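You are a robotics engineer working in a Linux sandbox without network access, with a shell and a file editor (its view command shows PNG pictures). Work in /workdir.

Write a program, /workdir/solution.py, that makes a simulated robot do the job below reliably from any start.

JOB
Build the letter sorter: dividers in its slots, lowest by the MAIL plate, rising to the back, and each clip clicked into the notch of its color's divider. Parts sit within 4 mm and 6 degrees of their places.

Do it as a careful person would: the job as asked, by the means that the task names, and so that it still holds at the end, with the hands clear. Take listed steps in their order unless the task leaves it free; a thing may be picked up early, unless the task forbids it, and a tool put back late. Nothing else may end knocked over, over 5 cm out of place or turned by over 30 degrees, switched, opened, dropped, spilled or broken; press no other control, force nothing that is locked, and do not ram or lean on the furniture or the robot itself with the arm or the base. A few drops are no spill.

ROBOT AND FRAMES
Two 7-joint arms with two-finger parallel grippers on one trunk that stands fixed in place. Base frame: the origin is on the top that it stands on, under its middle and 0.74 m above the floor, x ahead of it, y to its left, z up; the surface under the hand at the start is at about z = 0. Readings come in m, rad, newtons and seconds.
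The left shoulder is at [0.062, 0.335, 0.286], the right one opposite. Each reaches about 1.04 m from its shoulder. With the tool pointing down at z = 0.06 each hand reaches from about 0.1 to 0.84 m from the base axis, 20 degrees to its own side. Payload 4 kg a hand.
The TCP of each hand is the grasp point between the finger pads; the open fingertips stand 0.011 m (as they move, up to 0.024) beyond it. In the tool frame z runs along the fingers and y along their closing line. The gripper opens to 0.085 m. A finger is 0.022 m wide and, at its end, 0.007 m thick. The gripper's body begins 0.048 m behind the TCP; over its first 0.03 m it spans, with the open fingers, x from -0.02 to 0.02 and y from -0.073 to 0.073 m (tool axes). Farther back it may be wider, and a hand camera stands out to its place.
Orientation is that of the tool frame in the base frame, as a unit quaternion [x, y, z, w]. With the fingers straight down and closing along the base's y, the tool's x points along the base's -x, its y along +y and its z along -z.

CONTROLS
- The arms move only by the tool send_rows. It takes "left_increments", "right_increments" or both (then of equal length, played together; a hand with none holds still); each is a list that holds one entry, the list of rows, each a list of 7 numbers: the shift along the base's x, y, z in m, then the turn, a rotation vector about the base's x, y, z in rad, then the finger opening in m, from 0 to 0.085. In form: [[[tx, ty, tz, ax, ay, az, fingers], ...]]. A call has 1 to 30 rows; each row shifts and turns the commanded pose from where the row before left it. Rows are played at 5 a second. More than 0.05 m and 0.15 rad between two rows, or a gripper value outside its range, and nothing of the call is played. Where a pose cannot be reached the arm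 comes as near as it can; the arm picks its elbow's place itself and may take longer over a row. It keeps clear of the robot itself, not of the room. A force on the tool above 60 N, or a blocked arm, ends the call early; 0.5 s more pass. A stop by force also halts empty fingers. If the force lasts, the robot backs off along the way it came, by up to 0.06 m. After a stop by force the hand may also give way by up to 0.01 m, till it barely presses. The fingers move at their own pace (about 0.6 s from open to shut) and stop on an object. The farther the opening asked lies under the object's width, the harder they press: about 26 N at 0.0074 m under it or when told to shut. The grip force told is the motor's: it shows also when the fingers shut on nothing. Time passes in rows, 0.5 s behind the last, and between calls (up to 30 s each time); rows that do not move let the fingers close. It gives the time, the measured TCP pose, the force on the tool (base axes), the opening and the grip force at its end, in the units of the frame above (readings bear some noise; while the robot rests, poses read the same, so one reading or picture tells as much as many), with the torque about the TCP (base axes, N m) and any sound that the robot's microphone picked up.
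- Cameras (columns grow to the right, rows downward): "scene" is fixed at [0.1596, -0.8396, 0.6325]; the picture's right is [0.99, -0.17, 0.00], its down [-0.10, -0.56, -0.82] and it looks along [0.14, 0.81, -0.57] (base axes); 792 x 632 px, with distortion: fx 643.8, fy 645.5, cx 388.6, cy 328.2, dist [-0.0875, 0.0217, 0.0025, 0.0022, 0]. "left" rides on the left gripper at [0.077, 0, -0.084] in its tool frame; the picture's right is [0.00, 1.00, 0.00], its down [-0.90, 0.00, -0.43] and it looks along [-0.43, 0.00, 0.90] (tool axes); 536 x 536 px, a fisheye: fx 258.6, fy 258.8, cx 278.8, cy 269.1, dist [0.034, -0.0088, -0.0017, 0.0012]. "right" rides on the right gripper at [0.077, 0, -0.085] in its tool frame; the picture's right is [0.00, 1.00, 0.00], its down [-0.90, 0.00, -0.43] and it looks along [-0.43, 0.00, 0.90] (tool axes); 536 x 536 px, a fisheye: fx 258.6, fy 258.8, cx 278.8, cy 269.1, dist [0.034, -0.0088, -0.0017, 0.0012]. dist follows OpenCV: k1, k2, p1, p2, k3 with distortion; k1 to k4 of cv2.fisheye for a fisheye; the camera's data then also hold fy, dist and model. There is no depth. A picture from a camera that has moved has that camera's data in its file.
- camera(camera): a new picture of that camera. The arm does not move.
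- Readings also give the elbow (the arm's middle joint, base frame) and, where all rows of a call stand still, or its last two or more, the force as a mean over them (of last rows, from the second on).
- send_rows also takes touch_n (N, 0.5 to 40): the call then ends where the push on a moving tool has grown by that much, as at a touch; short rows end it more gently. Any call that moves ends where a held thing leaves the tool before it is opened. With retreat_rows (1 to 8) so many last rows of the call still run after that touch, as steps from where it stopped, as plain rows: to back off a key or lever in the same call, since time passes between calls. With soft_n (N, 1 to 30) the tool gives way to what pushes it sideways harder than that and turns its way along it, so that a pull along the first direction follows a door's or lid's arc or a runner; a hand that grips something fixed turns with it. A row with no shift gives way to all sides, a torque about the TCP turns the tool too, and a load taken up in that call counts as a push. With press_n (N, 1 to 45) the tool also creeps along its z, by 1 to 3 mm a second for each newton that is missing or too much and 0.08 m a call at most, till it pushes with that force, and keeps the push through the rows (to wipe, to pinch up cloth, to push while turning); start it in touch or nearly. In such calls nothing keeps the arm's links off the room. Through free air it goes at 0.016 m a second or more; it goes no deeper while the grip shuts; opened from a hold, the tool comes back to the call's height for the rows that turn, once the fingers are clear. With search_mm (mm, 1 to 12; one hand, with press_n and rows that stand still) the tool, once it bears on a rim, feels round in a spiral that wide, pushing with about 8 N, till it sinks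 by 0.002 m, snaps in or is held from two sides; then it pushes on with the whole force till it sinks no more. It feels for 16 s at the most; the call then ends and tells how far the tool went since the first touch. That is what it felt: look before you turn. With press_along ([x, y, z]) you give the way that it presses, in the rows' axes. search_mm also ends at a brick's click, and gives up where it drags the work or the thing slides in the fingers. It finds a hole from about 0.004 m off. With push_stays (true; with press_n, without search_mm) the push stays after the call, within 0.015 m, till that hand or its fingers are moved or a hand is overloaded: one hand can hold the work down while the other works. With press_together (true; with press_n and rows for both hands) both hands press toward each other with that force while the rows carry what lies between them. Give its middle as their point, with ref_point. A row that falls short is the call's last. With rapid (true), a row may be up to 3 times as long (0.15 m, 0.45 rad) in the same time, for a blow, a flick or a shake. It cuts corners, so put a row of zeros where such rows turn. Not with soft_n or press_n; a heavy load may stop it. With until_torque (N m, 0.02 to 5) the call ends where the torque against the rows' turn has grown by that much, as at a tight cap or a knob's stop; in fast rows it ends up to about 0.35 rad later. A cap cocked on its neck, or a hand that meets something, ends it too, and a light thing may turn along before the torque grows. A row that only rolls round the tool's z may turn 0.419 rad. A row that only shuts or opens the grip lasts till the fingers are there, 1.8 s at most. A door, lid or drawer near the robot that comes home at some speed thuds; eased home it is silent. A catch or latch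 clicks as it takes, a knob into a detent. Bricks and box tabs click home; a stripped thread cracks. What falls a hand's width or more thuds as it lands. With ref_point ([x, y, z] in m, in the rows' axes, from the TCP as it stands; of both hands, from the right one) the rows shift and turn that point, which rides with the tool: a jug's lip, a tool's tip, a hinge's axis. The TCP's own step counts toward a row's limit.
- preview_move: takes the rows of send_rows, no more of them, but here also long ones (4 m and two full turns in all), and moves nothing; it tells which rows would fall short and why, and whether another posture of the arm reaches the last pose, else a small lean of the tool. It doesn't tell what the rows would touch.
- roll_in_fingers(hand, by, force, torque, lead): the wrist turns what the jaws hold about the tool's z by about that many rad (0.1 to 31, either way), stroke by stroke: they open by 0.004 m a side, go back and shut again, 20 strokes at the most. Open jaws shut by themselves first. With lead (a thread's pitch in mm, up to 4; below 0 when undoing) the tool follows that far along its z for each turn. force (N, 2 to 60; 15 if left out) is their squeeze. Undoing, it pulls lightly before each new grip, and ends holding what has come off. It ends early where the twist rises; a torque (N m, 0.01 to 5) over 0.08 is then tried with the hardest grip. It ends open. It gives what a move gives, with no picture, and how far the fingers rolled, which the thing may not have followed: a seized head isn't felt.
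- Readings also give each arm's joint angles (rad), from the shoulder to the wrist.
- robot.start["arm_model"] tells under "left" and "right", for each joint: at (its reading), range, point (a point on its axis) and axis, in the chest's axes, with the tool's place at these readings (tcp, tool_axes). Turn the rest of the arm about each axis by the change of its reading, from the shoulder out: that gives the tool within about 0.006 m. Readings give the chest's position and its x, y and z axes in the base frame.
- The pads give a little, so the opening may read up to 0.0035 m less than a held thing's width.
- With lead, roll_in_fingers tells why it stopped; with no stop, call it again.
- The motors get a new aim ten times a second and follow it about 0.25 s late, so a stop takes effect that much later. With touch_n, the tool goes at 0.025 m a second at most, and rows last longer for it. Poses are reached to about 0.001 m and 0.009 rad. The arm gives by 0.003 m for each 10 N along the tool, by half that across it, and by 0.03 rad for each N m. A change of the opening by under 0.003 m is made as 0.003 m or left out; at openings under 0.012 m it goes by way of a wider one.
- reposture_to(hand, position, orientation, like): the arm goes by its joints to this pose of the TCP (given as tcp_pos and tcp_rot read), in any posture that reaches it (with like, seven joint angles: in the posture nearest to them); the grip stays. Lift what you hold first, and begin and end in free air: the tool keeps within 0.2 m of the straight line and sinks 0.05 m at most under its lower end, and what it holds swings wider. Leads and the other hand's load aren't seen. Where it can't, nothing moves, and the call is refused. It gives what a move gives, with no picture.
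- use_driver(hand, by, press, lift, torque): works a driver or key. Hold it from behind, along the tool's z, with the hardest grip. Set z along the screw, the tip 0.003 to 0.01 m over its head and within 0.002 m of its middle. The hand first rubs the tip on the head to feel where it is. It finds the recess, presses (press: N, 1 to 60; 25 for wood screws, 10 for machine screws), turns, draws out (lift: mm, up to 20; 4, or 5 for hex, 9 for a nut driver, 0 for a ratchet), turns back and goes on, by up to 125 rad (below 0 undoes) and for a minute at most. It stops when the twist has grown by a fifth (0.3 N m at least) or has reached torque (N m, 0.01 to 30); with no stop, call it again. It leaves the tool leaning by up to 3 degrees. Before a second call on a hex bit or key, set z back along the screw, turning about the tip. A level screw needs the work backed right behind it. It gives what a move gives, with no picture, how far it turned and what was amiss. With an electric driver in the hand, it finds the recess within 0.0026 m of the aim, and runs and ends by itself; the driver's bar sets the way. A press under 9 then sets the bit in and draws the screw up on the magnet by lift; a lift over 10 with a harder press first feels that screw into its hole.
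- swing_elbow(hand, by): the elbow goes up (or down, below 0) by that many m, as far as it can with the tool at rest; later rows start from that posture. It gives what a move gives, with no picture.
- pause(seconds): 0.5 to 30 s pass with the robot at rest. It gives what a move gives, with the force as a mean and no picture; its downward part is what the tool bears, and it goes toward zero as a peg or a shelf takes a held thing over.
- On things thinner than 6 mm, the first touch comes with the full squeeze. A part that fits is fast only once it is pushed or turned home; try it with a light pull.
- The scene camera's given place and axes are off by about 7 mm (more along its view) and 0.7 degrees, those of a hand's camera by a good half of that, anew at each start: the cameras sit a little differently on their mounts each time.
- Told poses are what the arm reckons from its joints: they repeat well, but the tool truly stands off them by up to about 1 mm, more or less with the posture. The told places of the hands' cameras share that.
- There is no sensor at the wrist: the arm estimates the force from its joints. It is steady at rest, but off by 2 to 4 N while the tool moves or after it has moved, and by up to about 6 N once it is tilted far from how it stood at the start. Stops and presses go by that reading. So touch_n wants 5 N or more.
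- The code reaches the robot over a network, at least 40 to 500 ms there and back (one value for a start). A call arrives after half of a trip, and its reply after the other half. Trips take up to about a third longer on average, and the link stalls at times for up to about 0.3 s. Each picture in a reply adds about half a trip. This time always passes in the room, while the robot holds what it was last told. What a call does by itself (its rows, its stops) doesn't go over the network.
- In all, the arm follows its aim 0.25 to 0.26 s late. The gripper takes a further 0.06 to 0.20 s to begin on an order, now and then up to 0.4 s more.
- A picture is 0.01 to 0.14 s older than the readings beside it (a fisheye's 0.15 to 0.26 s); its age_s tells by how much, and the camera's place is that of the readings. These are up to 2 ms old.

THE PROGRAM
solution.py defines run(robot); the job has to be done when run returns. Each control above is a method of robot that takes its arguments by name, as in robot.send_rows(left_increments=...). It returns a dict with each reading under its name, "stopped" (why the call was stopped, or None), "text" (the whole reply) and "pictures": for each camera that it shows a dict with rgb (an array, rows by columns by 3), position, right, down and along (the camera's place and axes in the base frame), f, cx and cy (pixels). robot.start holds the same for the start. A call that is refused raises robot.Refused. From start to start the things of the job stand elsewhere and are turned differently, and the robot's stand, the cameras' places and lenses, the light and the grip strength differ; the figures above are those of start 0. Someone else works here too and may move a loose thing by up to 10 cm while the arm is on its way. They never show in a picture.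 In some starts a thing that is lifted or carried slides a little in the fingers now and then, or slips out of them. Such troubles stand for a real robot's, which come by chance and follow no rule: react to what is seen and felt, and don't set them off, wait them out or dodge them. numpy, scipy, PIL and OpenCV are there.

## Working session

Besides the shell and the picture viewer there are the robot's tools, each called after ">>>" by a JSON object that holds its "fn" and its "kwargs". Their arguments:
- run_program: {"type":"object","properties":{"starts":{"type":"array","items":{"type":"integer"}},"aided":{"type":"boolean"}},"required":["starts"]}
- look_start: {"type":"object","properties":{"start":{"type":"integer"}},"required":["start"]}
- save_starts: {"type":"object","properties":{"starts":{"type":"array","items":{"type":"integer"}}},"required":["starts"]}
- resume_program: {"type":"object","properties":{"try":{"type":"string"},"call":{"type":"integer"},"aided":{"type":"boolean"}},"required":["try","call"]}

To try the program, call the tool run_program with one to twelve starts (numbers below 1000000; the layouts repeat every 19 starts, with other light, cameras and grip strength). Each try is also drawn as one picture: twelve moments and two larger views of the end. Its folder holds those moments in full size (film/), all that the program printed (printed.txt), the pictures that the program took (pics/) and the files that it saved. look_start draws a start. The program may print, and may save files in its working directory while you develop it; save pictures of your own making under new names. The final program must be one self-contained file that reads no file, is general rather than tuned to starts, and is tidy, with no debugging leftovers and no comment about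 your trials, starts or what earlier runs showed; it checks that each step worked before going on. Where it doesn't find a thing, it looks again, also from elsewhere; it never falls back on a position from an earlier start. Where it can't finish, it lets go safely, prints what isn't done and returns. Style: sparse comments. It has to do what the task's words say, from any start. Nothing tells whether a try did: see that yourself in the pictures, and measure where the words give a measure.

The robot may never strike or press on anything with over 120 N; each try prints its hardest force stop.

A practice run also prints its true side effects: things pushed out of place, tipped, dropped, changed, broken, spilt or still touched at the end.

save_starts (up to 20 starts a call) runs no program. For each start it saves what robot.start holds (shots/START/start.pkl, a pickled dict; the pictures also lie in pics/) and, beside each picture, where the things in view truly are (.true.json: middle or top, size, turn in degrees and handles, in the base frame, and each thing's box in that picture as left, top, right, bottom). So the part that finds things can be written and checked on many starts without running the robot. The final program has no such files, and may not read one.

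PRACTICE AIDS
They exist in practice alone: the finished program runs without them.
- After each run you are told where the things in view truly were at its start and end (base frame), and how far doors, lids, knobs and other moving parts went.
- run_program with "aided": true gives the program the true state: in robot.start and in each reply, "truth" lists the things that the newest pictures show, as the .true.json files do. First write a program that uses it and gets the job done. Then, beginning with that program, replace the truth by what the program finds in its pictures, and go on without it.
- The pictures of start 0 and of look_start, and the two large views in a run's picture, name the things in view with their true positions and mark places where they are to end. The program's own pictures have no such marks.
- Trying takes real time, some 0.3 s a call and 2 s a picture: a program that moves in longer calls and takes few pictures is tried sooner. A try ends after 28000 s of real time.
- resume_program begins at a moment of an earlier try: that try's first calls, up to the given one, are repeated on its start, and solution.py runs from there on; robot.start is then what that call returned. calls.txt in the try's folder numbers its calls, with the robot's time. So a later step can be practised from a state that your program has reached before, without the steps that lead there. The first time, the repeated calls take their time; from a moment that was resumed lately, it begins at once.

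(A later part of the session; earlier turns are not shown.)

```bash
cd /workdir; wc -l src/*.py; cat dev/build.sh; cat src/1_core.py src/2_view.py
```

```text
  209 src/1_core.py
  121 src/2_view.py
  239 src/3_parts.py
  282 src/4_find.py
  325 src/5_hand.py
  170 src/6_grasps.py
  392 src/7_job.py
 1738 total
#!/bin/bash
cd /workdir
if [ "$1" = final ]; then cat src/*.py > solution.py; else cat src/*.py dev/tail.py > solution.py; fi
shift
for a in "$@"; do if [ -f "$a" ]; then cat "$a" >> solution.py; else echo "$a" >> solution.py; fi; done
python -c "import runpy; runpy.run_path('solution.py')" && wc -l solution.py
"""Builds the letter sorter: dividers into the base by height, then each clip onto its divider."""
import functools
import itertools
from collections import namedtuple

import cv2
import numpy as np
from scipy import ndimage
from scipy.sparse.csgraph import dijkstra
from scipy.spatial.transform import Rotation

X, Y, Z = np.eye(3)
CORNERS = np.array(list(itertools.product((-0.5, 0.5), repeat=3)))
DOWN = np.diag([-1.0, 1.0, -1.0, 1.0])
COLORS = ("red", "yellow", "green", "blue")
# Hue range in degrees, and the saturation from which a pixel counts fully.
PAINTS = {"red": (-36, 6, 0.7), "yellow": (-96, -75, 0.7), "green": (-165, -98, 0.4), "blue": (75, 150, 0.35),
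          "wood": (-76, -58, 0.35), "brown": (-49, -12, 0.2), "brass": (-95, -62, 0.4)}

BASE_SIZE = np.array([0.190, 0.122, 0.024])
SLOT_PLACES = (-0.042, -0.014, 0.014, 0.042)
SLOT_SIZE = (0.1215, 0.0055)
DIVIDER_HEIGHTS = (0.065, 0.081, 0.097, 0.113)
DIVIDER_LENGTH, DIVIDER_THICKNESS = 0.170, 0.004
FOOT_HEIGHT = 0.007
TONGUE_LENGTH, TONGUE_HEIGHT = 0.120, 0.015
NOTCH_LENGTH, NOTCH_DEPTH = 0.041, 0.006
STRIPE_SIZE, STRIPE_PLACE, STRIPE_DROP = (0.047, 0.011), 0.0505, 0.0095
CLIP_SIZE = np.array([0.040, 0.014, 0.025])
CHANNEL_WIDTH, CHANNEL_DEPTH = 0.005, 0.012

OPEN = 0.085
FINGER_WIDTH = 0.022
SPARE, LET_GO, SQUEEZE = 0.014, 0.006, 0.012
STANDOFF = 0.045
SAFE_HEIGHT = 0.155
# Shares of a part's outline that a picture has to bear out.
FOUND, LIKELY, SURE = 0.35, 0.5, 0.68
EDGE_NOISE = 1.5
FOCUS = 0.145


class Trouble(Exception):
    """A step did not work out; the caller may look again and retry."""


# ---------------------------------------------------------------- geometry

def frame(rotation=np.eye(3), position=(0, 0, 0)):
    pose = np.eye(4)
    pose[:3, :3], pose[:3, 3] = rotation, position
    return pose


def shift(*vector):
    return frame(position=np.ravel(vector))


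def turn(axis, degrees):
    return frame(Rotation.from_rotvec(np.radians(degrees) * np.asarray(axis, float)).as_matrix())


def twist(six):
    return frame(Rotation.from_rotvec(six[3:]).as_matrix(), six[:3])


def carry(pose, points):
    return np.asarray(points) @ pose[:3, :3].T + pose[:3, 3]


def placed(pose, balls):
    return np.c_[carry(pose, balls[:, :3]), balls[:, 3]]


def squared(pose):
    return frame(Rotation.from_matrix(pose[:3, :3]).as_matrix(), pose[:3, 3])


def unit(vectors):
    return vectors / (np.linalg.norm(vectors, axis=-1, keepdims=True) + 1e-12)


def heading(pose):
    return np.degrees(np.arctan2(pose[1, 0], pose[0, 0]))


def level(pose, height):
    return shift(*pose[:2, 3], height) @ turn(Z, heading(pose))


def rotation_between(a, b):
    return Rotation.from_matrix(b[:3, :3] @ a[:3, :3].T).as_rotvec()


def distance(a, b):
    return np.linalg.norm(a[:3, 3] - b[:3, 3])


inverse = np.linalg.inv


def box_gaps(boxes, points):
    """Signed distance from each point to the nearest box; a box is (pose, size)."""
    gaps = np.full(points.shape[:-1], np.inf)
    for pose, size in boxes:
        over = np.abs((points - pose[:3, 3]) @ pose[:3, :3]) - np.asarray(size) / 2
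        gaps = np.minimum(gaps, np.linalg.norm(np.maximum(over, 0), axis=-1) + np.minimum(over.max(-1), 0))
    return gaps


def ball_gaps(centers, radii, others):
    """Smallest gap between each set of balls (sets x balls x 3) and fixed balls (rows of x, y, z, r)."""
    squares = (centers ** 2).sum(-1)[..., None] - 2 * centers @ others[:, :3].T + (others[:, :3] ** 2).sum(-1)
    return (np.sqrt(np.maximum(squares, 0)) - others[:, 3] - radii[:, None]).min((-1, -2))


# ---------------------------------------------------------------- the robot's shape

def fingertip(opening):
    """How far the fingertips stand beyond the TCP."""
    return np.sqrt(0.0575 ** 2 - (opening / 2 - 0.0055) ** 2) - 0.033


def gripper_balls(opening):
    """Balls (x, y, z, r in the tool frame) that cover the gripper."""
    tip, half = fingertip(opening), opening / 2
    swing = 0.68 - 0.8 * opening / OPEN
    inner, outer = np.array([half + 0.0077, tip - 0.0445]), np.array([half + 0.0257, tip - 0.051])
    crank = np.array([0.0306 + 0.0317 * np.cos(swing), 0.0317 * np.sin(swing) - 0.0835])
    finger = [(x, half + 0.0035, tip - 0.0035 - 0.0065 * k, 0.0036) for x in (-0.008, 0, 0.008) for k in range(6)]
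    finger += [(0, half + 0.007, tip - back, 0.007) for back in (0.014, 0.024, 0.034)]
    for a, b, width, count in ((inner, outer, 0.008, 3), (outer, crank, 0.007, 5), (inner, (0.013, -0.078), 0.012, 5)):
        finger += [(x, *point, 0.0075) for point in np.linspace(a, b, count) for x in (-width, width)]
    finger += [(0, 0.018, -0.078, 0.021), (-0.044, 0.009, -0.106, 0.021), (-0.044, 0.009, -0.124, 0.021),
               (0.057, 0.03, -0.152, 0.02)]
    middle = [(0, 0, -0.108, 0.04), (0.057, 0, -0.152, 0.02), (0.084, 0, -0.098, 0.02)]
    middle += [(0, 0, -back, 0.043) for back in (0.14, 0.18, 0.22)]
    return np.vstack([finger, np.array(finger) * (1, -1, 1, 1), middle])


HULL = np.array([(0, side * y, z, radius) for side in (-1, 1)
                 for y, z, radius in ((0.02, 0.005, 0.022), (0.04, -0.035, 0.03), (0.04, -0.07, 0.032))]
                + [(0, 0, -0.108, 0.045), (0, 0, -0.14, 0.045), (-0.044, 0, -0.115, 0.035), (0.084, 0, -0.098, 0.022),
                   (0.057, 0.02, -0.152, 0.03), (0.057, -0.02, -0.152, 0.03)])
TRUNK = np.array([(0, 0, z, 0.035) for z in np.arange(0.1, 1.2, 0.04)]
                 + [(x, 0, 0.05, 0.055) for x in (-0.04, 0, 0.03)])
SIDE_ROOM = 0.62
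PARKING = {"right": (0.4, -0.6, 0.44), "left": (0.42, 0.45, 0.38)}


class Arm:
    """Kinematics of one arm."""

    LINKS = ((0, 1, 4, 0.052), (1, 3, 10, 0.058), (3, 5, 8, 0.05), (5, 6, 5, 0.044))

    def __init__(self, model, chest):
        self.at = np.array(model["at"])
        self.low, self.high = np.array(model["range"]).T
        self.points = np.array(model["point"]) + chest
        self.axes = unit(np.array(model["axis"]))
        self.tool = frame(Rotation.from_matrix(np.array(model["tool_axes"]).T).as_matrix(),
                          np.array(model["tcp"]) + chest)
        self.pedestal = np.array([(*self.points[0, :2], z, 0.05) for z in np.arange(0.02, 0.3, 0.03)])
        self.radii = np.concatenate([[radius] * count for _, _, count, radius in self.LINKS])

    def forward(self, q):
        """Joint points, joint axes and tool poses for rows of joint angles."""
        q = np.atleast_2d(q)
        moved = np.tile(np.eye(4), (len(q), 1, 1))
        points, axes = [], []
        for point, axis, angle in zip(self.points, self.axes, (q - self.at).T):
            points.append(moved[:, :3, :3] @ point + moved[:, :3, 3])
            axes.append(moved[:, :3, :3] @ axis)
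            moved[:, :3, :3] = moved[:, :3, :3] @ Rotation.from_rotvec(angle[:, None] * axis).as_matrix()
            moved[:, :3, 3] = points[-1] - moved[:, :3, :3] @ point
        return np.stack(points, 1), np.stack(axes, 1), moved @ self.tool

    def solve(self, poses, q, steps=22):
        """Joint angles near q that reach the poses, and which of them do."""
        q = np.array(q, float)
        for _ in range(steps):
            points, axes, tools = self.forward(q)
            turns = Rotation.from_matrix(poses[:, :3, :3] @ tools[:, :3, :3].transpose(0, 2, 1)).as_rotvec()
            error = np.hstack([poses[:, :3, 3] - tools[:, :3, 3], 0.3 * turns])
            jacobian = np.concatenate([np.cross(axes, tools[:, None, :3, 3] - points), 0.3 * axes], 2)
            normal = jacobian.transpose(0, 2, 1) @ jacobian + 1e-4 * np.eye(6)
            step = (jacobian @ np.linalg.solve(normal, error[..., None]))[..., 0]
            q += step / np.maximum(1, 2 * np.abs(step).max(1, keepdims=True))
            q[:, ::2] = (q[:, ::2] + np.pi) % (2 * np.pi) - np.pi
            q[:, 1::2] = np.clip(q[:, 1::2], self.low[1::2], self.high[1::2])
        return q, np.linalg.norm(error, axis=1) < 5e-4

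    def seeds(self, poses):
        """Elbow-up guesses with the elbow swung by several amounts: poses x swings x 7."""
        wrist = poses[:, :3, 3] - 0.31 * poses[:, :3, 2] - self.points[1]
        bearing = np.arctan2(wrist[:, 1], wrist[:, 0]) * np.sign(self.axes[0, 2])
        return np.array([[(angle + 0.6 * swing, 0.5, swing, 1.6, -0.5 * swing, 1.1, 0)
                          for swing in (-1.2, -0.6, 0, 0.6, 1.2)] for angle in bearing])

    def link_centers(self, points):
        return np.concatenate([np.linspace(points[:, a], points[:, b], count, axis=1)
                               for a, b, count, _ in self.LINKS], 1)

    def strain(self, q):
        """A cost for postures near a joint's end, near a singularity or with the elbow far out."""
        slack = np.minimum(q - self.low, self.high - q)
        cost = (np.clip(1 - slack / 0.3, 0, None) ** 2).sum(1) + 0.15 * np.abs(q[:, 2])
        cost += np.clip(1 - np.abs(q[:, 5]) / 0.4, 0, None) + np.clip(1 - q[:, 3] / 0.6, 0, None)
        return np.where((slack.min(1) > 0.05) & (q[:, 3] > 0.25), cost, np.inf)


# ---------------------------------------------------------------- pictures

def camera_pose(picture):
    axes = np.column_stack([picture["right"], picture["down"], picture["along"]])
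    return frame(Rotation.from_matrix(axes).as_matrix(), picture["position"])


def behind_balls(eye, points, balls):
    rays = points - eye
    centers = balls[:, :3] - eye
    along = unit(rays) @ centers.T
    aside = (centers ** 2).sum(1) - along ** 2
    nearer = along < np.linalg.norm(rays, axis=1, keepdims=True)
    return ((aside < (balls[:, 3] + 0.001) ** 2) & (along > 0.02) & nearer).any(1)


def first_hits(eye, points, boxes):
    """The box that each ray from the eye through a point meets first, or -1."""
    poses, halves = np.array([pose for pose, _ in boxes]), np.array([size for _, size in boxes])[:, None] / 2
    start = (eye - poses[:, None, :3, 3]) @ poses[:, :3, :3]
    rays = (points - eye) @ poses[:, :3, :3] + 1e-12
    near, far = (-halves - start) / rays, (halves - start) / rays
    enter, leave = np.minimum(near, far).max(2), np.maximum(near, far).min(2)
    enter[(enter > leave) | (enter < 0)] = np.inf
    return np.where(np.isfinite(enter.min(0)), enter.argmin(0), -1)


def likeness(rgb, paint):
    """How much each pixel looks like the paint; for a slot, how dark it is."""
    if paint == "slot":
        return -np.log(rgb.mean(-1) + 0.03)
    lowest, highest, saturation = PAINTS[paint]
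    red, green, blue = np.moveaxis(np.log(rgb + 0.03), -1, 0)
    hue = np.degrees(np.arctan2(blue - green, red - green))
    within = np.clip(np.minimum(hue - lowest, highest - hue) / 4 + 0.5, 0, 1)
    return within * np.clip(2 * np.hypot(red - green, blue - green) / saturation - 1, 0, 1)


class View:
    """A picture of a hand's fisheye camera, balanced so that the desk is white."""

    def __init__(self, picture, hand):
        self.hand = hand
        self.told = camera_pose(picture)
        self.offset = np.eye(4)
        self.focal = np.array([picture["f"], picture["fy"]])
        self.center = np.array([picture["cx"], picture["cy"]])
        self.distortion = np.r_[picture["dist"][::-1], 1.0]
        self.rgb = picture["rgb"].astype(np.float32)
        white = self.white()
        self.glare = (np.median(self.rgb, axis=2) > min(1.15 * white.mean(), 250)).astype(np.float32)
        self.rgb /= white
        self.opening = hand.width
        self.robot = np.vstack([TRUNK, hand.arm_balls()[:-9], hand.other.arm_balls(),
                                placed(hand.other.pose, gripper_balls(hand.other.width))])
        self.cover, self.maps = None, {}

    def white(self):
        pixels = self.rgb[::4, ::4].reshape(-1, 3)
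        pale = pixels[pixels.min(1) > 0.72 * pixels.max(1)]
        bright = pale[pale.sum(1) > 0.7 * np.percentile(pale.sum(1), 90)]
        return np.median(bright, 0)

    @property
    def pose(self):
        return self.told @ self.offset @ self.hand.correction

    @property
    def tool(self):
        return self.told @ self.offset @ inverse(self.hand.mount)

    @property
    def eye(self):
        return self.pose[:3, 3]

    def nudge(self, motion):
        self.offset = self.offset @ motion

    def project(self, points):
        pose = self.pose
        local = (points - pose[:3, 3]) @ pose[:3, :3]
        radius = np.hypot(local[..., 0], local[..., 1]) + 1e-12
        angle = np.arctan2(radius, local[..., 2])
        scale = angle * np.polyval(self.distortion, angle ** 2) / radius
        return local[..., :2] * scale[..., None] * self.focal + self.center

    def sample(self, pixels, image=None):
        pixels = pixels.astype(np.float32)
        return cv2.remap(self.rgb if image is None else image, pixels[..., 0], pixels[..., 1], cv2.INTER_LINEAR)

    def likeness(self, paint):
        if paint not in self.maps:
            self.maps[paint] = likeness(self.rgb, paint).astype(np.float32)
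        return self.maps[paint]

    def in_picture(self, pixels):
        inside = (pixels > 4).all(-1) & (pixels < np.array(self.rgb.shape[1::-1]) - 5).all(-1)
        return inside & (np.linalg.norm((pixels - self.center) / self.focal, axis=-1) < 1.08)

    def sees(self, points):
        own = carry(inverse(self.tool), np.vstack([self.eye, points]))
        hidden = behind_balls(own[0], own[1:], gripper_balls(self.opening)) | behind_balls(self.eye, points, self.robot)
        return self.in_picture(self.project(points)) & ~hidden

    def open_pixels(self):
        """1 where the picture shows the room rather than the robot."""
        if self.cover is None:
            rows, columns = np.indices(self.rgb.shape[:2])
            self.cover = self.in_picture(np.dstack([columns, rows])).astype(np.float32)
            balls = np.vstack([placed(self.tool, gripper_balls(self.opening)), self.robot])
            ranges = np.linalg.norm(balls[:, :3] - self.eye, axis=1)
            ahead = (balls[:, :3] - self.eye) @ self.pose[:3, 2] > 0.25 * ranges
            circle = np.exp(1j * np.linspace(0, 2 * np.pi, 12, endpoint=False))
            for ball in balls[ahead & (ranges > 1.8 * balls[:, 3])]:
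                a = unit(np.cross(ball[:3] - self.eye, self.pose[:3, 0]))
                b = unit(np.cross(ball[:3] - self.eye, a))
                rim = ball[:3] + (ball[3] + 0.003) * (np.outer(circle.real, a) + np.outer(circle.imag, b))
                cv2.fillConvexPoly(self.cover, self.project(rim).astype(np.int32), 0)
        return self.cover
```

```bash
cd /workdir; cat src/3_parts.py src/4_find.py
```

```text
# ---------------------------------------------------------------- the parts

class Part:
    """A rigid thing made of painted blocks (center, size, paint)."""

    def __init__(self, name, pose, blocks, spacing):
        self.name, self.pose, self.blocks = name, pose, blocks
        self.carried = []
        rows = []
        for index, (center, size, _) in enumerate(blocks):
            for axis, a, b in itertools.product(range(3), (-0.5, 0.5), (-0.5, 0.5)):
                count = int(size[axis] / spacing)
                for share in (np.arange(count) + 0.5) / max(count, 1) - 0.5:
                    rows.append((*(center + np.roll((share, a, b), axis) * size), axis, index))
        rows = np.array(rows)
        self.edges = rows[self.is_sharp(rows[:, :3])]
        corners = np.array([center + sign * np.array(size) / 2 for center, size, _ in blocks for sign in (-1, 1)])
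        self.middle, self.size = (corners.max(0) + corners.min(0)) / 2, np.ptp(corners, axis=0)

    def is_sharp(self, points):
        return np.ones(len(points), bool)

    def shown_edges(self):
        return self.edges

    def family(self):
        return [self] + [member for part in self.carried for member in part.family()]

    def put(self, pose):
        """Move to a pose, along with all that it carries."""
        moved = pose @ inverse(self.pose)
        for member in self.family():
            member.pose = squared(moved @ member.pose)

    def nudge(self, motion):
        self.put(self.pose @ motion)

    def seats(self, carrier):
        """The two poses, half a turn apart, in which it sits on its carrier."""
        return np.array([carrier.pose @ self.place() @ turn(Z, spin) for spin in (0, 180)])

    def seat(self, carrier):
        return max(self.seats(carrier), key=lambda pose: pose[:3, 0] @ self.pose[:3, 0])

    def is_home(self, carrier):
        seat = self.seat(carrier)
        return distance(self.pose, seat) < 0.003 and np.linalg.norm(rotation_between(self.pose, seat)) < 0.07

    @property
    def up(self):
        """Which of its axes points upward the most."""
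        axis = np.abs(self.pose[2, :3]).argmax()
        return np.eye(3)[axis] * np.sign(self.pose[2, axis])

    def play(self):
        """How far it may be off its pose, as it rests on a level surface or else leans on something."""
        if self.pose[2, :3] @ self.up < 0.995:
            return leeway(3, 3)
        return leeway(10 - 9 * np.abs(self.up), 0.3 + 10 * np.abs(self.up))

    def box(self):
        return self.pose @ shift(self.middle), self.size

    def corners(self):
        return carry(self.pose, self.middle + self.size * CORNERS)

    def balls(self, hold):
        """Balls in the tool frame that stand for the part while it is held."""
        radius = self.size.min() / 2
        spans = [np.linspace(radius - side / 2, side / 2 - radius, int(side / 0.02) + 2) for side in self.size]
        centers = np.unique(list(itertools.product(*spans)), axis=0) + self.middle
        return np.c_[carry(hold, centers), np.full(len(centers), radius)]


class Base(Part):
    """The origin is under its middle, x runs along the slots, and the MAIL plate faces -y."""

    def __init__(self, pose):
        top = BASE_SIZE[2]
        slots = [((0, y, top), (*SLOT_SIZE, 2e-5), "slot") for y in SLOT_PLACES]
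        super().__init__("base", pose, [((0, 0, top / 2), BASE_SIZE, "brown"), *slots], 0.0027)

    def shown_edges(self):
        return self.edges[~np.isin(self.edges[:, 4], [1 + DIVIDER_HEIGHTS.index(d.height) for d in self.carried])]


class Divider(Part):
    """The origin is in the middle of its top line, x runs along it and z points up."""

    MARK = np.array([STRIPE_PLACE, 0, -STRIPE_DROP])

    def __init__(self, color, height, pose):
        self.color, self.height = color, height
        ear, board = (DIVIDER_LENGTH - NOTCH_LENGTH) / 2, height - TONGUE_HEIGHT - NOTCH_DEPTH
        blocks = [((0, 0, -NOTCH_DEPTH - board / 2), (DIVIDER_LENGTH, DIVIDER_THICKNESS, board), "wood"),
                  ((0, 0, TONGUE_HEIGHT / 2 - height), (TONGUE_LENGTH, DIVIDER_THICKNESS, TONGUE_HEIGHT), "wood")]
        for side in (-1, 1):
            blocks.append(((side * (NOTCH_LENGTH + ear) / 2, 0, -NOTCH_DEPTH / 2),
                           (ear, DIVIDER_THICKNESS, NOTCH_DEPTH), "wood"))
            blocks.append(((side * STRIPE_PLACE, 0, -STRIPE_DROP),
                           (STRIPE_SIZE[0], DIVIDER_THICKNESS + 2e-5, STRIPE_SIZE[1]), color))
        super().__init__(f"{color} divider", pose, blocks, 0.003)

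    def is_sharp(self, points):
        return (DIVIDER_LENGTH / 2 - np.abs(points[:, 0]) > 0.008) | (points[:, 2] < -0.008)

    def play(self):
        return leeway((2, 8, 0.5), (0.2, 0.2, 4)) if self.pose[2, 2] > 0.999 else leeway(8, 4)

    def place(self):
        """Where it belongs, in the base's frame."""
        return shift(0, SLOT_PLACES[DIVIDER_HEIGHTS.index(self.height)], BASE_SIZE[2] - TONGUE_HEIGHT + self.height)


class Clip(Part):
    """The origin is in its middle, x runs along the channel and z points to the closed side."""

    MARK = np.zeros(3)

    def __init__(self, color, pose):
        self.color = color
        length, width, height = CLIP_SIZE
        wall = (width - CHANNEL_WIDTH) / 2
        blocks = [((0, 0, CHANNEL_DEPTH / 2), (length, width, height - CHANNEL_DEPTH), color)]
        blocks += [((0, side * (width - wall) / 2, (CHANNEL_DEPTH - height) / 2), (length, wall, CHANNEL_DEPTH), color)
                   for side in (-1, 1)]
        super().__init__(f"{color} clip", pose, blocks, 0.0015)

    def place(self):
        """Where it belongs, in its divider's frame."""
        return shift(0, 0, CLIP_SIZE[2] / 2 - NOTCH_DEPTH - CHANNEL_DEPTH)


# ---------------------------------------------------------------- fitting parts to pictures

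class Outline:
    """The points of a part's painted edges that a view should show."""

    def __init__(self, view, part, scene, paints):
        self.view, self.part = view, part
        scene = [part] + [other for other in scene if other is not part]
        boxes = [(item.pose @ shift(center), size) for item in scene for center, size, _ in item.blocks]
        painted = np.array([paint for item in scene for *_, paint in item.blocks] + ["room"])
        edges = part.shown_edges()
        edges = edges[np.isin(painted[edges[:, 4].astype(int)], paints or painted)]
        self.local, self.axis, self.block = edges[:, :3], edges[:, 3].astype(int), edges[:, 4].astype(int)
        points, _, normals = self.geometry()
        normals *= np.linalg.norm(points - view.eye, axis=1, keepdims=True) / view.focal.mean()
        within, inner, outer, beyond = (first_hits(view.eye, points + pixels * normals, boxes)
                                        for pixels in (-1.5, -0.1, 0.1, 2.5))
        keep = (inner == self.block) & (painted[outer] != painted[self.block])
        keep &= (painted[within] == painted[inner]) & (painted[beyond] == painted[outer])
        keep &= (painted[self.block] != "wood") | ~np.isin(outer, np.flatnonzero(painted[:len(part.blocks)] != "wood"))
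        keep[keep] = view.sees(points[keep])
        self.local, self.axis, self.block = self.local[keep], self.axis[keep], self.block[keep]
        self.paints = painted[self.block]

    def geometry(self):
        """The points, their edges' directions, and the outward directions across the line of sight."""
        pose = self.part.pose
        points, along = carry(pose, self.local), pose[:3, :3].T[self.axis]
        centers = carry(pose, [center for center, *_ in self.part.blocks])[self.block]
        normals = unit(np.cross(points - self.view.eye, along))
        return points, along, normals * np.sign((normals * (points - centers)).sum(1, keepdims=True))

    def measure(self, reach):
        """Search across each edge for the paint's border, up to `reach` pixels away."""
        self.points, along, self.normals = self.geometry()
        rays = self.points - self.view.eye
        self.pixel = np.linalg.norm(rays, axis=1) / self.view.focal.mean()
        steps = np.arange(-reach - 2, reach + 2.1, 0.5)
        line = self.points[:, None] + (self.pixel[:, None] * steps)[..., None] * self.normals[:, None]
        beside = (self.pixel[:, None] * np.cross(self.normals, unit(rays)))[:, None]
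        rgb = np.mean([self.view.sample(self.view.project(line + k * beside)) for k in (-0.8, 0, 0.8)], 0)
        like = np.zeros(rgb.shape[:2])
        for paint in set(self.paints):
            like[self.paints == paint] = likeness(rgb[self.paints == paint], paint)
        border = np.clip(like[:, :-8] - like[:, 8:], 0, 1)
        slope = np.linalg.norm(rgb[:, 2:] - rgb[:, :-2], axis=2)
        best = (border * slope[:, 3:-3] * np.exp(-0.5 * (steps[4:-4] / reach) ** 2)).argmax(1)
        rows = np.arange(len(best))
        before, peak, after = (slope[rows, best + k] for k in (2, 3, 4))
        self.miss = steps[best + 4] + np.clip(0.25 * (after - before) / np.maximum(2 * peak - before - after, 1e-6),
                                              -0.5, 0.5)
        self.found = border[rows, best] > 0.25
        washed_out = self.view.sample(self.view.project(line[:, int(2 * reach), None]), self.view.glare)[:, 0] > 0.5
        self.length = np.linalg.norm(np.cross(along, unit(rays)), axis=1) * (self.found | ~washed_out)
        self.strength = self.found * self.length * border[rows, best] * np.where(self.paints == "brown", 0.3, 1)

    def jacobian(self, owner):
        if isinstance(owner, Part) and self.part in owner.family():
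            pose, sign = owner.pose, 1
        elif owner is self.view:
            pose, sign = self.view.pose, -1
        elif owner is self.view.hand:
            pose, sign = self.view.tool @ shift(0, 0, FOCUS), -1
        else:
            return np.zeros((len(self.points), 6))
        normals = self.normals @ pose[:3, :3]
        return sign * np.hstack([normals, np.cross(carry(inverse(pose), self.points), normals)]) / self.pixel[:, None]


def leeway(millimeters, degrees):
    return np.r_[np.ones(3) * millimeters / 1000, np.ones(3) * np.radians(degrees)] + 1e-6


def fit(views, parts, scene, free, reach=10, paints=None):
    """Move the owners in `free` (parts, views or hands, each within its leeway) till the parts match the views.

    Returns for each part the share of its outline that was found in place."""
    weights = 1 / np.concatenate(list(free.values())) ** 2
    moved = np.zeros(len(weights))
    for stage, reach in enumerate((reach, reach, reach / 2, reach / 2, 3, 2, 2)):
        if stage in (0, 2, 5):
            outlines = [Outline(view, part, scene, paints) for view in views for part in parts
                        if view.in_picture(view.project(part.corners())).any()]
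            outlines = [outline for outline in outlines if len(outline.local)]
        if not outlines:
            break
        for outline in outlines:
            outline.measure(np.ceil(reach))
        miss = np.concatenate([outline.miss for outline in outlines])
        strength = np.concatenate([outline.strength for outline in outlines])
        jacobian = np.block([[outline.jacobian(owner) for owner in free] for outline in outlines])
        step = np.zeros(len(weights))
        for scale in (reach, reach / 2, reach / 4, reach / 4):
            weighted = jacobian.T * strength / (1 + ((miss - jacobian @ step) / scale) ** 2) ** 2 / EDGE_NOISE ** 2
            step = np.linalg.solve(weighted @ jacobian + np.diag(weights), weighted @ miss - weights * moved)
        moved += step
        for owner, six in zip(free, step.reshape(-1, 6)):
            owner.nudge(twist(six))
    shares = []
    for part in parts:
        own = [outline for outline in outlines if outline.part is part]
        in_place = sum(outline.length @ (outline.found & (np.abs(outline.miss) < 1.5)) for outline in own)
        shares.append(in_place / (sum(outline.length.sum() for outline in own) + 8))
    return shares


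# ---------------------------------------------------------------- finding things on the desk

class Grid:
    """Cells over the part of the desk that the hands reach."""

    LOW, HIGH = np.array([-0.04, -0.68]), np.array([0.64, 0.62])

    def __init__(self, step):
        self.step = step
        self.xy = np.dstack(np.meshgrid(*(np.arange(a, b, step) for a, b in zip(self.LOW, self.HIGH)), indexing="ij"))

    def layers(self, views, images, height):
        """What each view's image holds for the cells at that height, and whether the view shows them."""
        points = np.dstack([self.xy, np.full(self.xy.shape[:2], height)])
        pixels = [view.project(points) for view in views]
        values = [view.sample(at, image) for view, at, image in zip(views, pixels, images)]
        return np.array(values), np.array([view.sample(at, view.open_pixels()) > 0.99 for view, at in zip(views, pixels)])

    def index(self, xy):
        index = np.rint((xy - self.LOW) / self.step).astype(int).clip(0, np.array(self.xy.shape[:2]) - 1)
        return index[..., 0], index[..., 1]


def matches(views, paints, height, marks, count):
    """Level poses at which rectangles (x of the middle, length, width) best match the paints, best first."""
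    grid = Grid(0.002)
    values, shown = grid.layers(views, [sum(map(view.likeness, paints)) for view in views], height)
    evidence = ((values * shown).sum(0) / (shown.sum(0) + 0.5)).astype(np.float32)
    radius = max(abs(x) + np.hypot(length, width) / 2 for x, length, width in marks) + 0.01
    span = np.arange(-int(radius / grid.step), int(radius / grid.step) + 1) * grid.step
    offsets = np.dstack(np.meshgrid(span, span, indexing="ij"))
    yaws, scores = np.arange(0, 180, np.degrees(0.005 / radius)), []
    for yaw in yaws:
        local = offsets @ turn(Z, yaw)[:2, :2]
        outside = np.min([(np.abs(local - (x, 0)) - (length / 2, width / 2)).max(2) for x, length, width in marks], 0)
        inside, around = np.clip(0.5 - outside / grid.step, 0, 1), np.abs(outside - 0.006) < 0.003
        scores.append(cv2.filter2D(evidence, -1, (inside / inside.sum() - around / around.sum()).astype(np.float32)))
    best, angles = np.max(scores, 0), yaws[np.argmax(scores, 0)]
    peaks = map(tuple, np.argwhere((best == ndimage.maximum_filter(best, 21)) & (best > 0.08)))
    return [shift(*grid.xy[cell], height) @ turn(Z, angles[cell])
            for cell in sorted(peaks, key=lambda cell: -best[cell])[:count]]


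def best_fitting(views, guesses, scene, room=None):
    """The guess that fits the views best, and the share of its outline that was found."""
    shares = [fit(views, [part], scene, {part: part.play() if room is None else room}, 6)[0] for part in guesses]
    return (guesses[np.argmax(shares)], max(shares)) if shares else (None, 0)


def find_sorter(views, base, front, least=0.42):
    """Move the base, with all that it carries, to where it fits best; `front` is the way its plate roughly faces."""
    paints = ["brown", "wood"] if base.carried else ["brown"]
    peaks = matches(views, paints, BASE_SIZE[2], [(0, *BASE_SIZE[:2])], 3)
    members, results = [base, *base.carried], []
    for divider in base.carried:
        divider.put(divider.seat(base))
    for pose in [base.pose] + [peak @ shift(0, aside, 0) for peak in peaks for aside in (0, -0.014, 0.014)]:
        base.put(level(pose, 0) @ turn(Z, 180 * (pose[:3, 1] @ front > 0)))
        results.append((np.mean(fit(views, members, base.family(), {base: base.play()}, 8)), base.pose))
        if results[-1][0] > 0.58:
            break
    share, pose = max(results, key=lambda result: result[0])
    base.put(pose)
    if share < least:
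        raise Trouble("the base is not to be seen")


def find_standing(views, color, height, scene):
    """The best match for a divider that stands upright in its holder, and its share."""
    stripes = [(side * STRIPE_PLACE, STRIPE_SIZE[0], 0.005) for side in (-1, 1)]
    guesses = [Divider(color, height, pose @ shift(0, 0, STRIPE_DROP))
               for pose in matches(views, [color], FOOT_HEIGHT + height - STRIPE_DROP, stripes, 1)]
    return best_fitting(views, guesses, scene, leeway((10, 10, 1), (0.3, 0.5, 5)))


def identify_dividers(views, scene):
    """The standing dividers, lowest first; each height is given to one color only."""
    options = {key: find_standing(views, *key, scene) for key in itertools.product(COLORS, DIVIDER_HEIGHTS)}
    dividers = max(([options[key] for key in zip(order, DIVIDER_HEIGHTS)] for order in itertools.permutations(COLORS)),
                   key=lambda row: sum(share ** 2 for _, share in row))
    dividers = [divider for divider, _ in dividers if divider]
    shares = [fit(views, [divider], scene + dividers, {divider: divider.play()}, 4)[0] for divider in dividers]
    if len(dividers) < len(COLORS) or min(shares) < FOUND:
        raise Trouble("not all dividers are to be seen")
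    return dividers


def find_divider(views, color, height, scene):
    """A divider that stands in its holder, or else wherever it has fallen."""
    standing, share = find_standing(views, color, height, scene)
    fallen = share < SURE and find_fallen(views, Divider(color, height, np.eye(4)), scene, max(share, LIKELY))
    return fallen or (standing if share > LIKELY else None)


def find_clip(views, color, scene):
    """A clip that rests on the desk or on a low thing, or else wherever it has fallen."""
    length, width, height = CLIP_SIZE
    for floor in (0, 0.021):
        poses = [pose @ shift(0, 0, -width / 2) @ turn(X, 90)
                 for pose in matches(views, [color], floor + width, [(0, length, height)], 2)]
        poses += [pose @ shift(0, 0, -height / 2)
                  for pose in matches(views, [color], floor + height, [(0, length, width)], 2)]
        clip, share = best_fitting(views, [Clip(color, pose) for pose in poses], scene)
        if share > SURE:
            break
    else:
        clip = find_fallen(views, Clip(color, np.eye(4)), scene, LIKELY)
    if clip and closed_side(views, clip, scene) < 0:
        clip.nudge(turn(X, 180))
    return clip


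def without_parts(view, paint, scene):
    """The likeness to a paint, blanked where the known parts bear it."""
    image = view.likeness(paint).copy()
    for part in scene:
        for center, size, _ in (block for block in part.blocks if block[2] == paint):
            corners = carry(part.pose, center + CORNERS * np.add(size, 0.004))
            if view.in_picture(view.project(corners)).any():
                cv2.fillConvexPoly(image, cv2.convexHull(view.project(corners).astype(np.int32)), 0)
    return cv2.GaussianBlur(image, (0, 0), 1.5) * view.open_pixels()


def color_peaks(views, images, count):
    """The places in the room at which the views agree most on small patches in their images."""
    grid, heights = Grid(0.004), np.arange(0.004, 0.135, 0.006)
    patches = [image - cv2.morphologyEx(image, cv2.MORPH_OPEN, np.ones((31, 31))) for image in images]
    layers = (grid.layers(views, patches, height) for height in heights)
    score = ndimage.gaussian_filter([values.sum(0) / (shown.sum(0) + 2) for values, shown in layers], (0.6, 1.5, 1.5))
    peaks = map(tuple, np.argwhere((score == ndimage.maximum_filter(score, 9)) & (score > 0.04)))
    return [np.r_[grid.xy[cell[1:]], heights[cell[0]]] for cell in sorted(peaks, key=lambda cell: -score[cell])[:count]]


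def find_fallen(views, part, scene, least):
    """Look for a part in any pose: try many turns about each patch of its color, and fit the likeliest."""
    images = {paint: [without_parts(view, paint, scene) for view in views] for *_, paint in part.blocks}
    turns = Rotation.random(15000, random_state=0).as_matrix()
    results = [(0, part.pose)]
    for peak in color_peaks(views, images[part.color], 5):
        score = 0
        for center, size, paint in part.blocks:
            points = peak + (center + 0.85 * CORNERS * size - part.MARK) @ turns.transpose(0, 2, 1)
            seen = sum(view.sample(view.project(points), image) for view, image in zip(views, images[paint]))
            score += seen.mean(1) - 200 * np.clip(-0.006 - points[..., 2].min(1), 0, None)
        for _ in range(6):
            rotation = turns[score.argmax()]
            score[(np.abs(rotation.T @ turns).diagonal(0, 1, 2) > 0.93).all(1)] = -np.inf
            part.put(frame(rotation, peak - rotation @ part.MARK))
            results.append((fit(views, [part], scene, {part: leeway(10, 20)}, 8)[0], part.pose))
        if max(share for share, _ in results) > SURE:
            break
    share, pose = max(results, key=lambda result: result[0])
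    part.put(pose)
    return part if share > least else None


def face_colors(view, pose, normal, spans, scene=()):
    """The colors on a grid (xs, ys, zs) of a face, and how squarely the view shows it: 0 where it doesn't."""
    points = carry(pose, np.stack(np.meshgrid(*spans, indexing="ij"), -1).squeeze())
    flat = points.reshape(-1, 3)
    hidden = ~view.sees(flat) | np.array([first_hits(view.eye, flat, [part.box()]) >= 0 for part in scene]).any(0)
    facing = max(unit(view.eye - flat.mean(0)) @ pose[:3, :3] @ normal, 0)
    return view.sample(view.project(points)), facing * (hidden.mean() < 0.1)


def clip_marks(view, pose, scene):
    """How well the view shows a clip's channel, and the print beside its closed side, where the pose has them."""
    half, across, marks = CLIP_SIZE / 2, (-0.0048, 0, 0.0048), 0
    faces = [(-Z, np.linspace(-0.015, 0.015, 9), -half[2], 0.2)]
    faces += [(side * X, side * half[0], np.linspace(-0.01, -0.004, 4), 0) for side in (-1, 1)]
    for normal, xs, zs, expected in faces:
        rgb, facing = face_colors(view, pose, normal, (xs, across, zs), scene)
        wall, channel, other_wall = np.log(rgb + 0.03).mean(int(normal[0] != 0))
        contrast = min(np.abs(channel - wall).max(), np.abs(channel - other_wall).max())
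        marks += facing ** 2 * (min(contrast, 0.6) - expected)
    for side in (-1, 1):
        spans = np.linspace(-0.014, 0.014, 29), side * half[1], np.linspace(-0.008, 0.008, 16)
        rgb, facing = face_colors(view, pose, side * Y, spans, scene)
        busy = np.abs(np.diff(rgb.mean(2), axis=0)).mean(0) + 1e-3
        marks += facing ** 4 * busy[8:].sum() / busy.sum()
    return marks


def closed_side(views, clip, scene):
    """Above 0 where the views bear out which side of the clip is the closed one, below 0 where it is the other."""
    scene = [part for part in scene if part is not clip]
    return sum(clip_marks(view, clip.pose, scene) - clip_marks(view, clip.pose @ turn(X, 180), scene) for view in views)


def plate_vote(view, pose):
    """Above 0 where the view shows brass on the -y side of a base at that pose, below 0 where it shows none."""
    spans = np.linspace(-0.022, 0.022, 23), -BASE_SIZE[1] / 2, BASE_SIZE[2] / 2 + np.linspace(-0.005, 0.005, 5)
    rgb, facing = face_colors(view, pose, -Y, spans)
    return likeness(rgb, "brass").mean() - 0.25 if facing > 0.15 else 0.0


class Clutter:
    """Everything on the desk that is not a part: how high it stands, and where the desk is bare."""

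    def __init__(self, views, parts):
        self.grid = grid = Grid(0.005)
        images = [self.marked(view, parts) for view in views]
        values, shown = grid.layers(views, images, 0.01)
        shown &= values[..., 3] < 1.01
        seen, plain = shown.sum(0), ((values[..., 3] > 0.5) & shown).sum(0)
        flat = self.agreeing(values, shown) >= np.clip(seen // 2, 1, 2)
        tall = np.zeros(seen.shape)
        for height in np.arange(0.04, SAFE_HEIGHT, 0.0075):
            tall[self.solid(views, images, flat, height)] = height + 0.005
        for part in parts:
            tall[box_gaps([part.box()], np.dstack([grid.xy, np.full(seen.shape, part.box()[0][2, 3])])) < 0.02] = 0
        labels, _ = ndimage.label(tall, np.ones((3, 3)))
        tall[np.bincount(labels.ravel())[labels] < 10] = 0
        low = ndimage.binary_opening(plain < 0.25 * seen, np.ones((2, 2)))
        self.heights = np.maximum(0.025 * low, ndimage.grey_dilation(ndimage.grey_closing(tall, 5), 3))
        levels = np.arange(0, 0.3, grid.step)
        empty = levels >= self.heights[..., None]
        self.field = grid.step * (ndimage.distance_transform_edt(empty) - ndimage.distance_transform_edt(~empty))
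        gray = (values[..., :3].mean(-1) / [[[np.median(value[mask][:, :3])]] for value, mask in zip(values, shown)])
        edges = np.array([ndimage.gaussian_gradient_magnitude(layer, 0.7) > 0.02 for layer in gray])
        bare = (seen >= 2) & (plain > 0.5 * seen) & ((edges & shown).sum(0) < 0.6 * seen) & (self.heights == 0)
        self.bare = grid.step * ndimage.distance_transform_edt(bare)

    @staticmethod
    def marked(view, parts):
        """The picture with a fourth layer: 1 where it is as plain as the desk, 2 where it shows a part."""
        rgb = cv2.GaussianBlur(view.rgb, (0, 0), 1.2)
        plain = (rgb.min(2) > 0.4) & (rgb.min(2) > 0.68 * rgb.max(2))
        known = np.zeros(plain.shape, np.float32)
        for part in parts:
            if (unit(part.corners() - view.eye) @ view.pose[:3, 2]).min() > 0.1:
                cv2.fillConvexPoly(known, cv2.convexHull(view.project(part.corners()).astype(np.int32)), 2)
        plain = cv2.erode(plain.astype(np.float32), np.ones((5, 5)))
        return np.dstack([rgb, np.maximum(plain, cv2.dilate(known, np.ones((9, 9))))])

    @staticmethod
    def agreeing(values, shown):
        """For each view and cell, how many other views show nearly the same color there."""
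        logs = np.log(values[..., :3] + 0.05)
        count = np.zeros(shown.shape, int)
        for a, b in itertools.combinations(range(len(logs)), 2):
            both = np.nonzero(shown[a] & shown[b])
            apart = logs[a][both] - logs[b][both]
            brighter = apart.mean(1)
            same = (np.abs(brighter) < 0.4) & (np.abs(apart - brighter[:, None]).max(1) < 0.12)
            count[a][both] += same
            count[b][both] += same
        return count

    def solid(self, views, images, flat, height):
        """The cells at that height where the views agree on a color that nothing flat accounts for."""
        grid = self.grid
        values, shown = grid.layers(views, images, height)
        shown &= ~((values[..., 3] > 0.5) & shown).any(0)
        votes = 0
        for view, explained, agreed in zip(views, flat, self.agreeing(values, shown)):
            ground = view.eye[:2] + (grid.xy - view.eye[:2]) * (view.eye[2] - 0.01) / (view.eye[2] - height)
            inside = ((ground > grid.LOW) & (ground < grid.HIGH)).all(2)
            votes += inside & ~explained[grid.index(ground)] & (agreed > 0)
        return (votes >= 2) & (votes > 0.5 * shown.sum(0))

    def gaps(self, points):
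        index = np.moveaxis((points - (*self.grid.LOW, 0)) / self.grid.step, -1, 0)
        return ndimage.map_coordinates(self.field, index, order=1, mode="nearest") - self.grid.step / 2

    def spots(self, part, others, count):
        """Places with room to lay a part down, the handiest first; a clip wants bare desk."""
        points, boxes = np.dstack([self.grid.xy, np.full(self.bare.shape, 0.01)]), [other.box() for other in others]
        radius = np.linalg.norm(part.size) / 2 + 0.008
        room = np.minimum(self.bare if isinstance(part, Clip) else self.gaps(points), box_gaps(boxes, points)) - radius
        above = np.minimum(self.gaps(points + 0.08 * Z), box_gaps(boxes, points + 0.08 * Z))
        outward = np.clip(np.abs(points[..., 1]) - 0.35, 0, None)
        score = 3 * np.minimum(room, 0.027) + np.minimum(above, 0.12) - outward
        score -= 0.4 * np.linalg.norm(points - part.pose[:3, 3], axis=2)
        score[(room < 0) | (points[..., 0] < 0.16) | (outward > 0.15)] = -np.inf
        spots = []
        while len(spots) < count and np.isfinite(score.max()):
            spots.append(self.grid.xy[np.unravel_index(score.argmax(), score.shape)])
            score[np.linalg.norm(self.grid.xy - spots[-1], axis=2) < 0.04] = -np.inf
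        return spots
```

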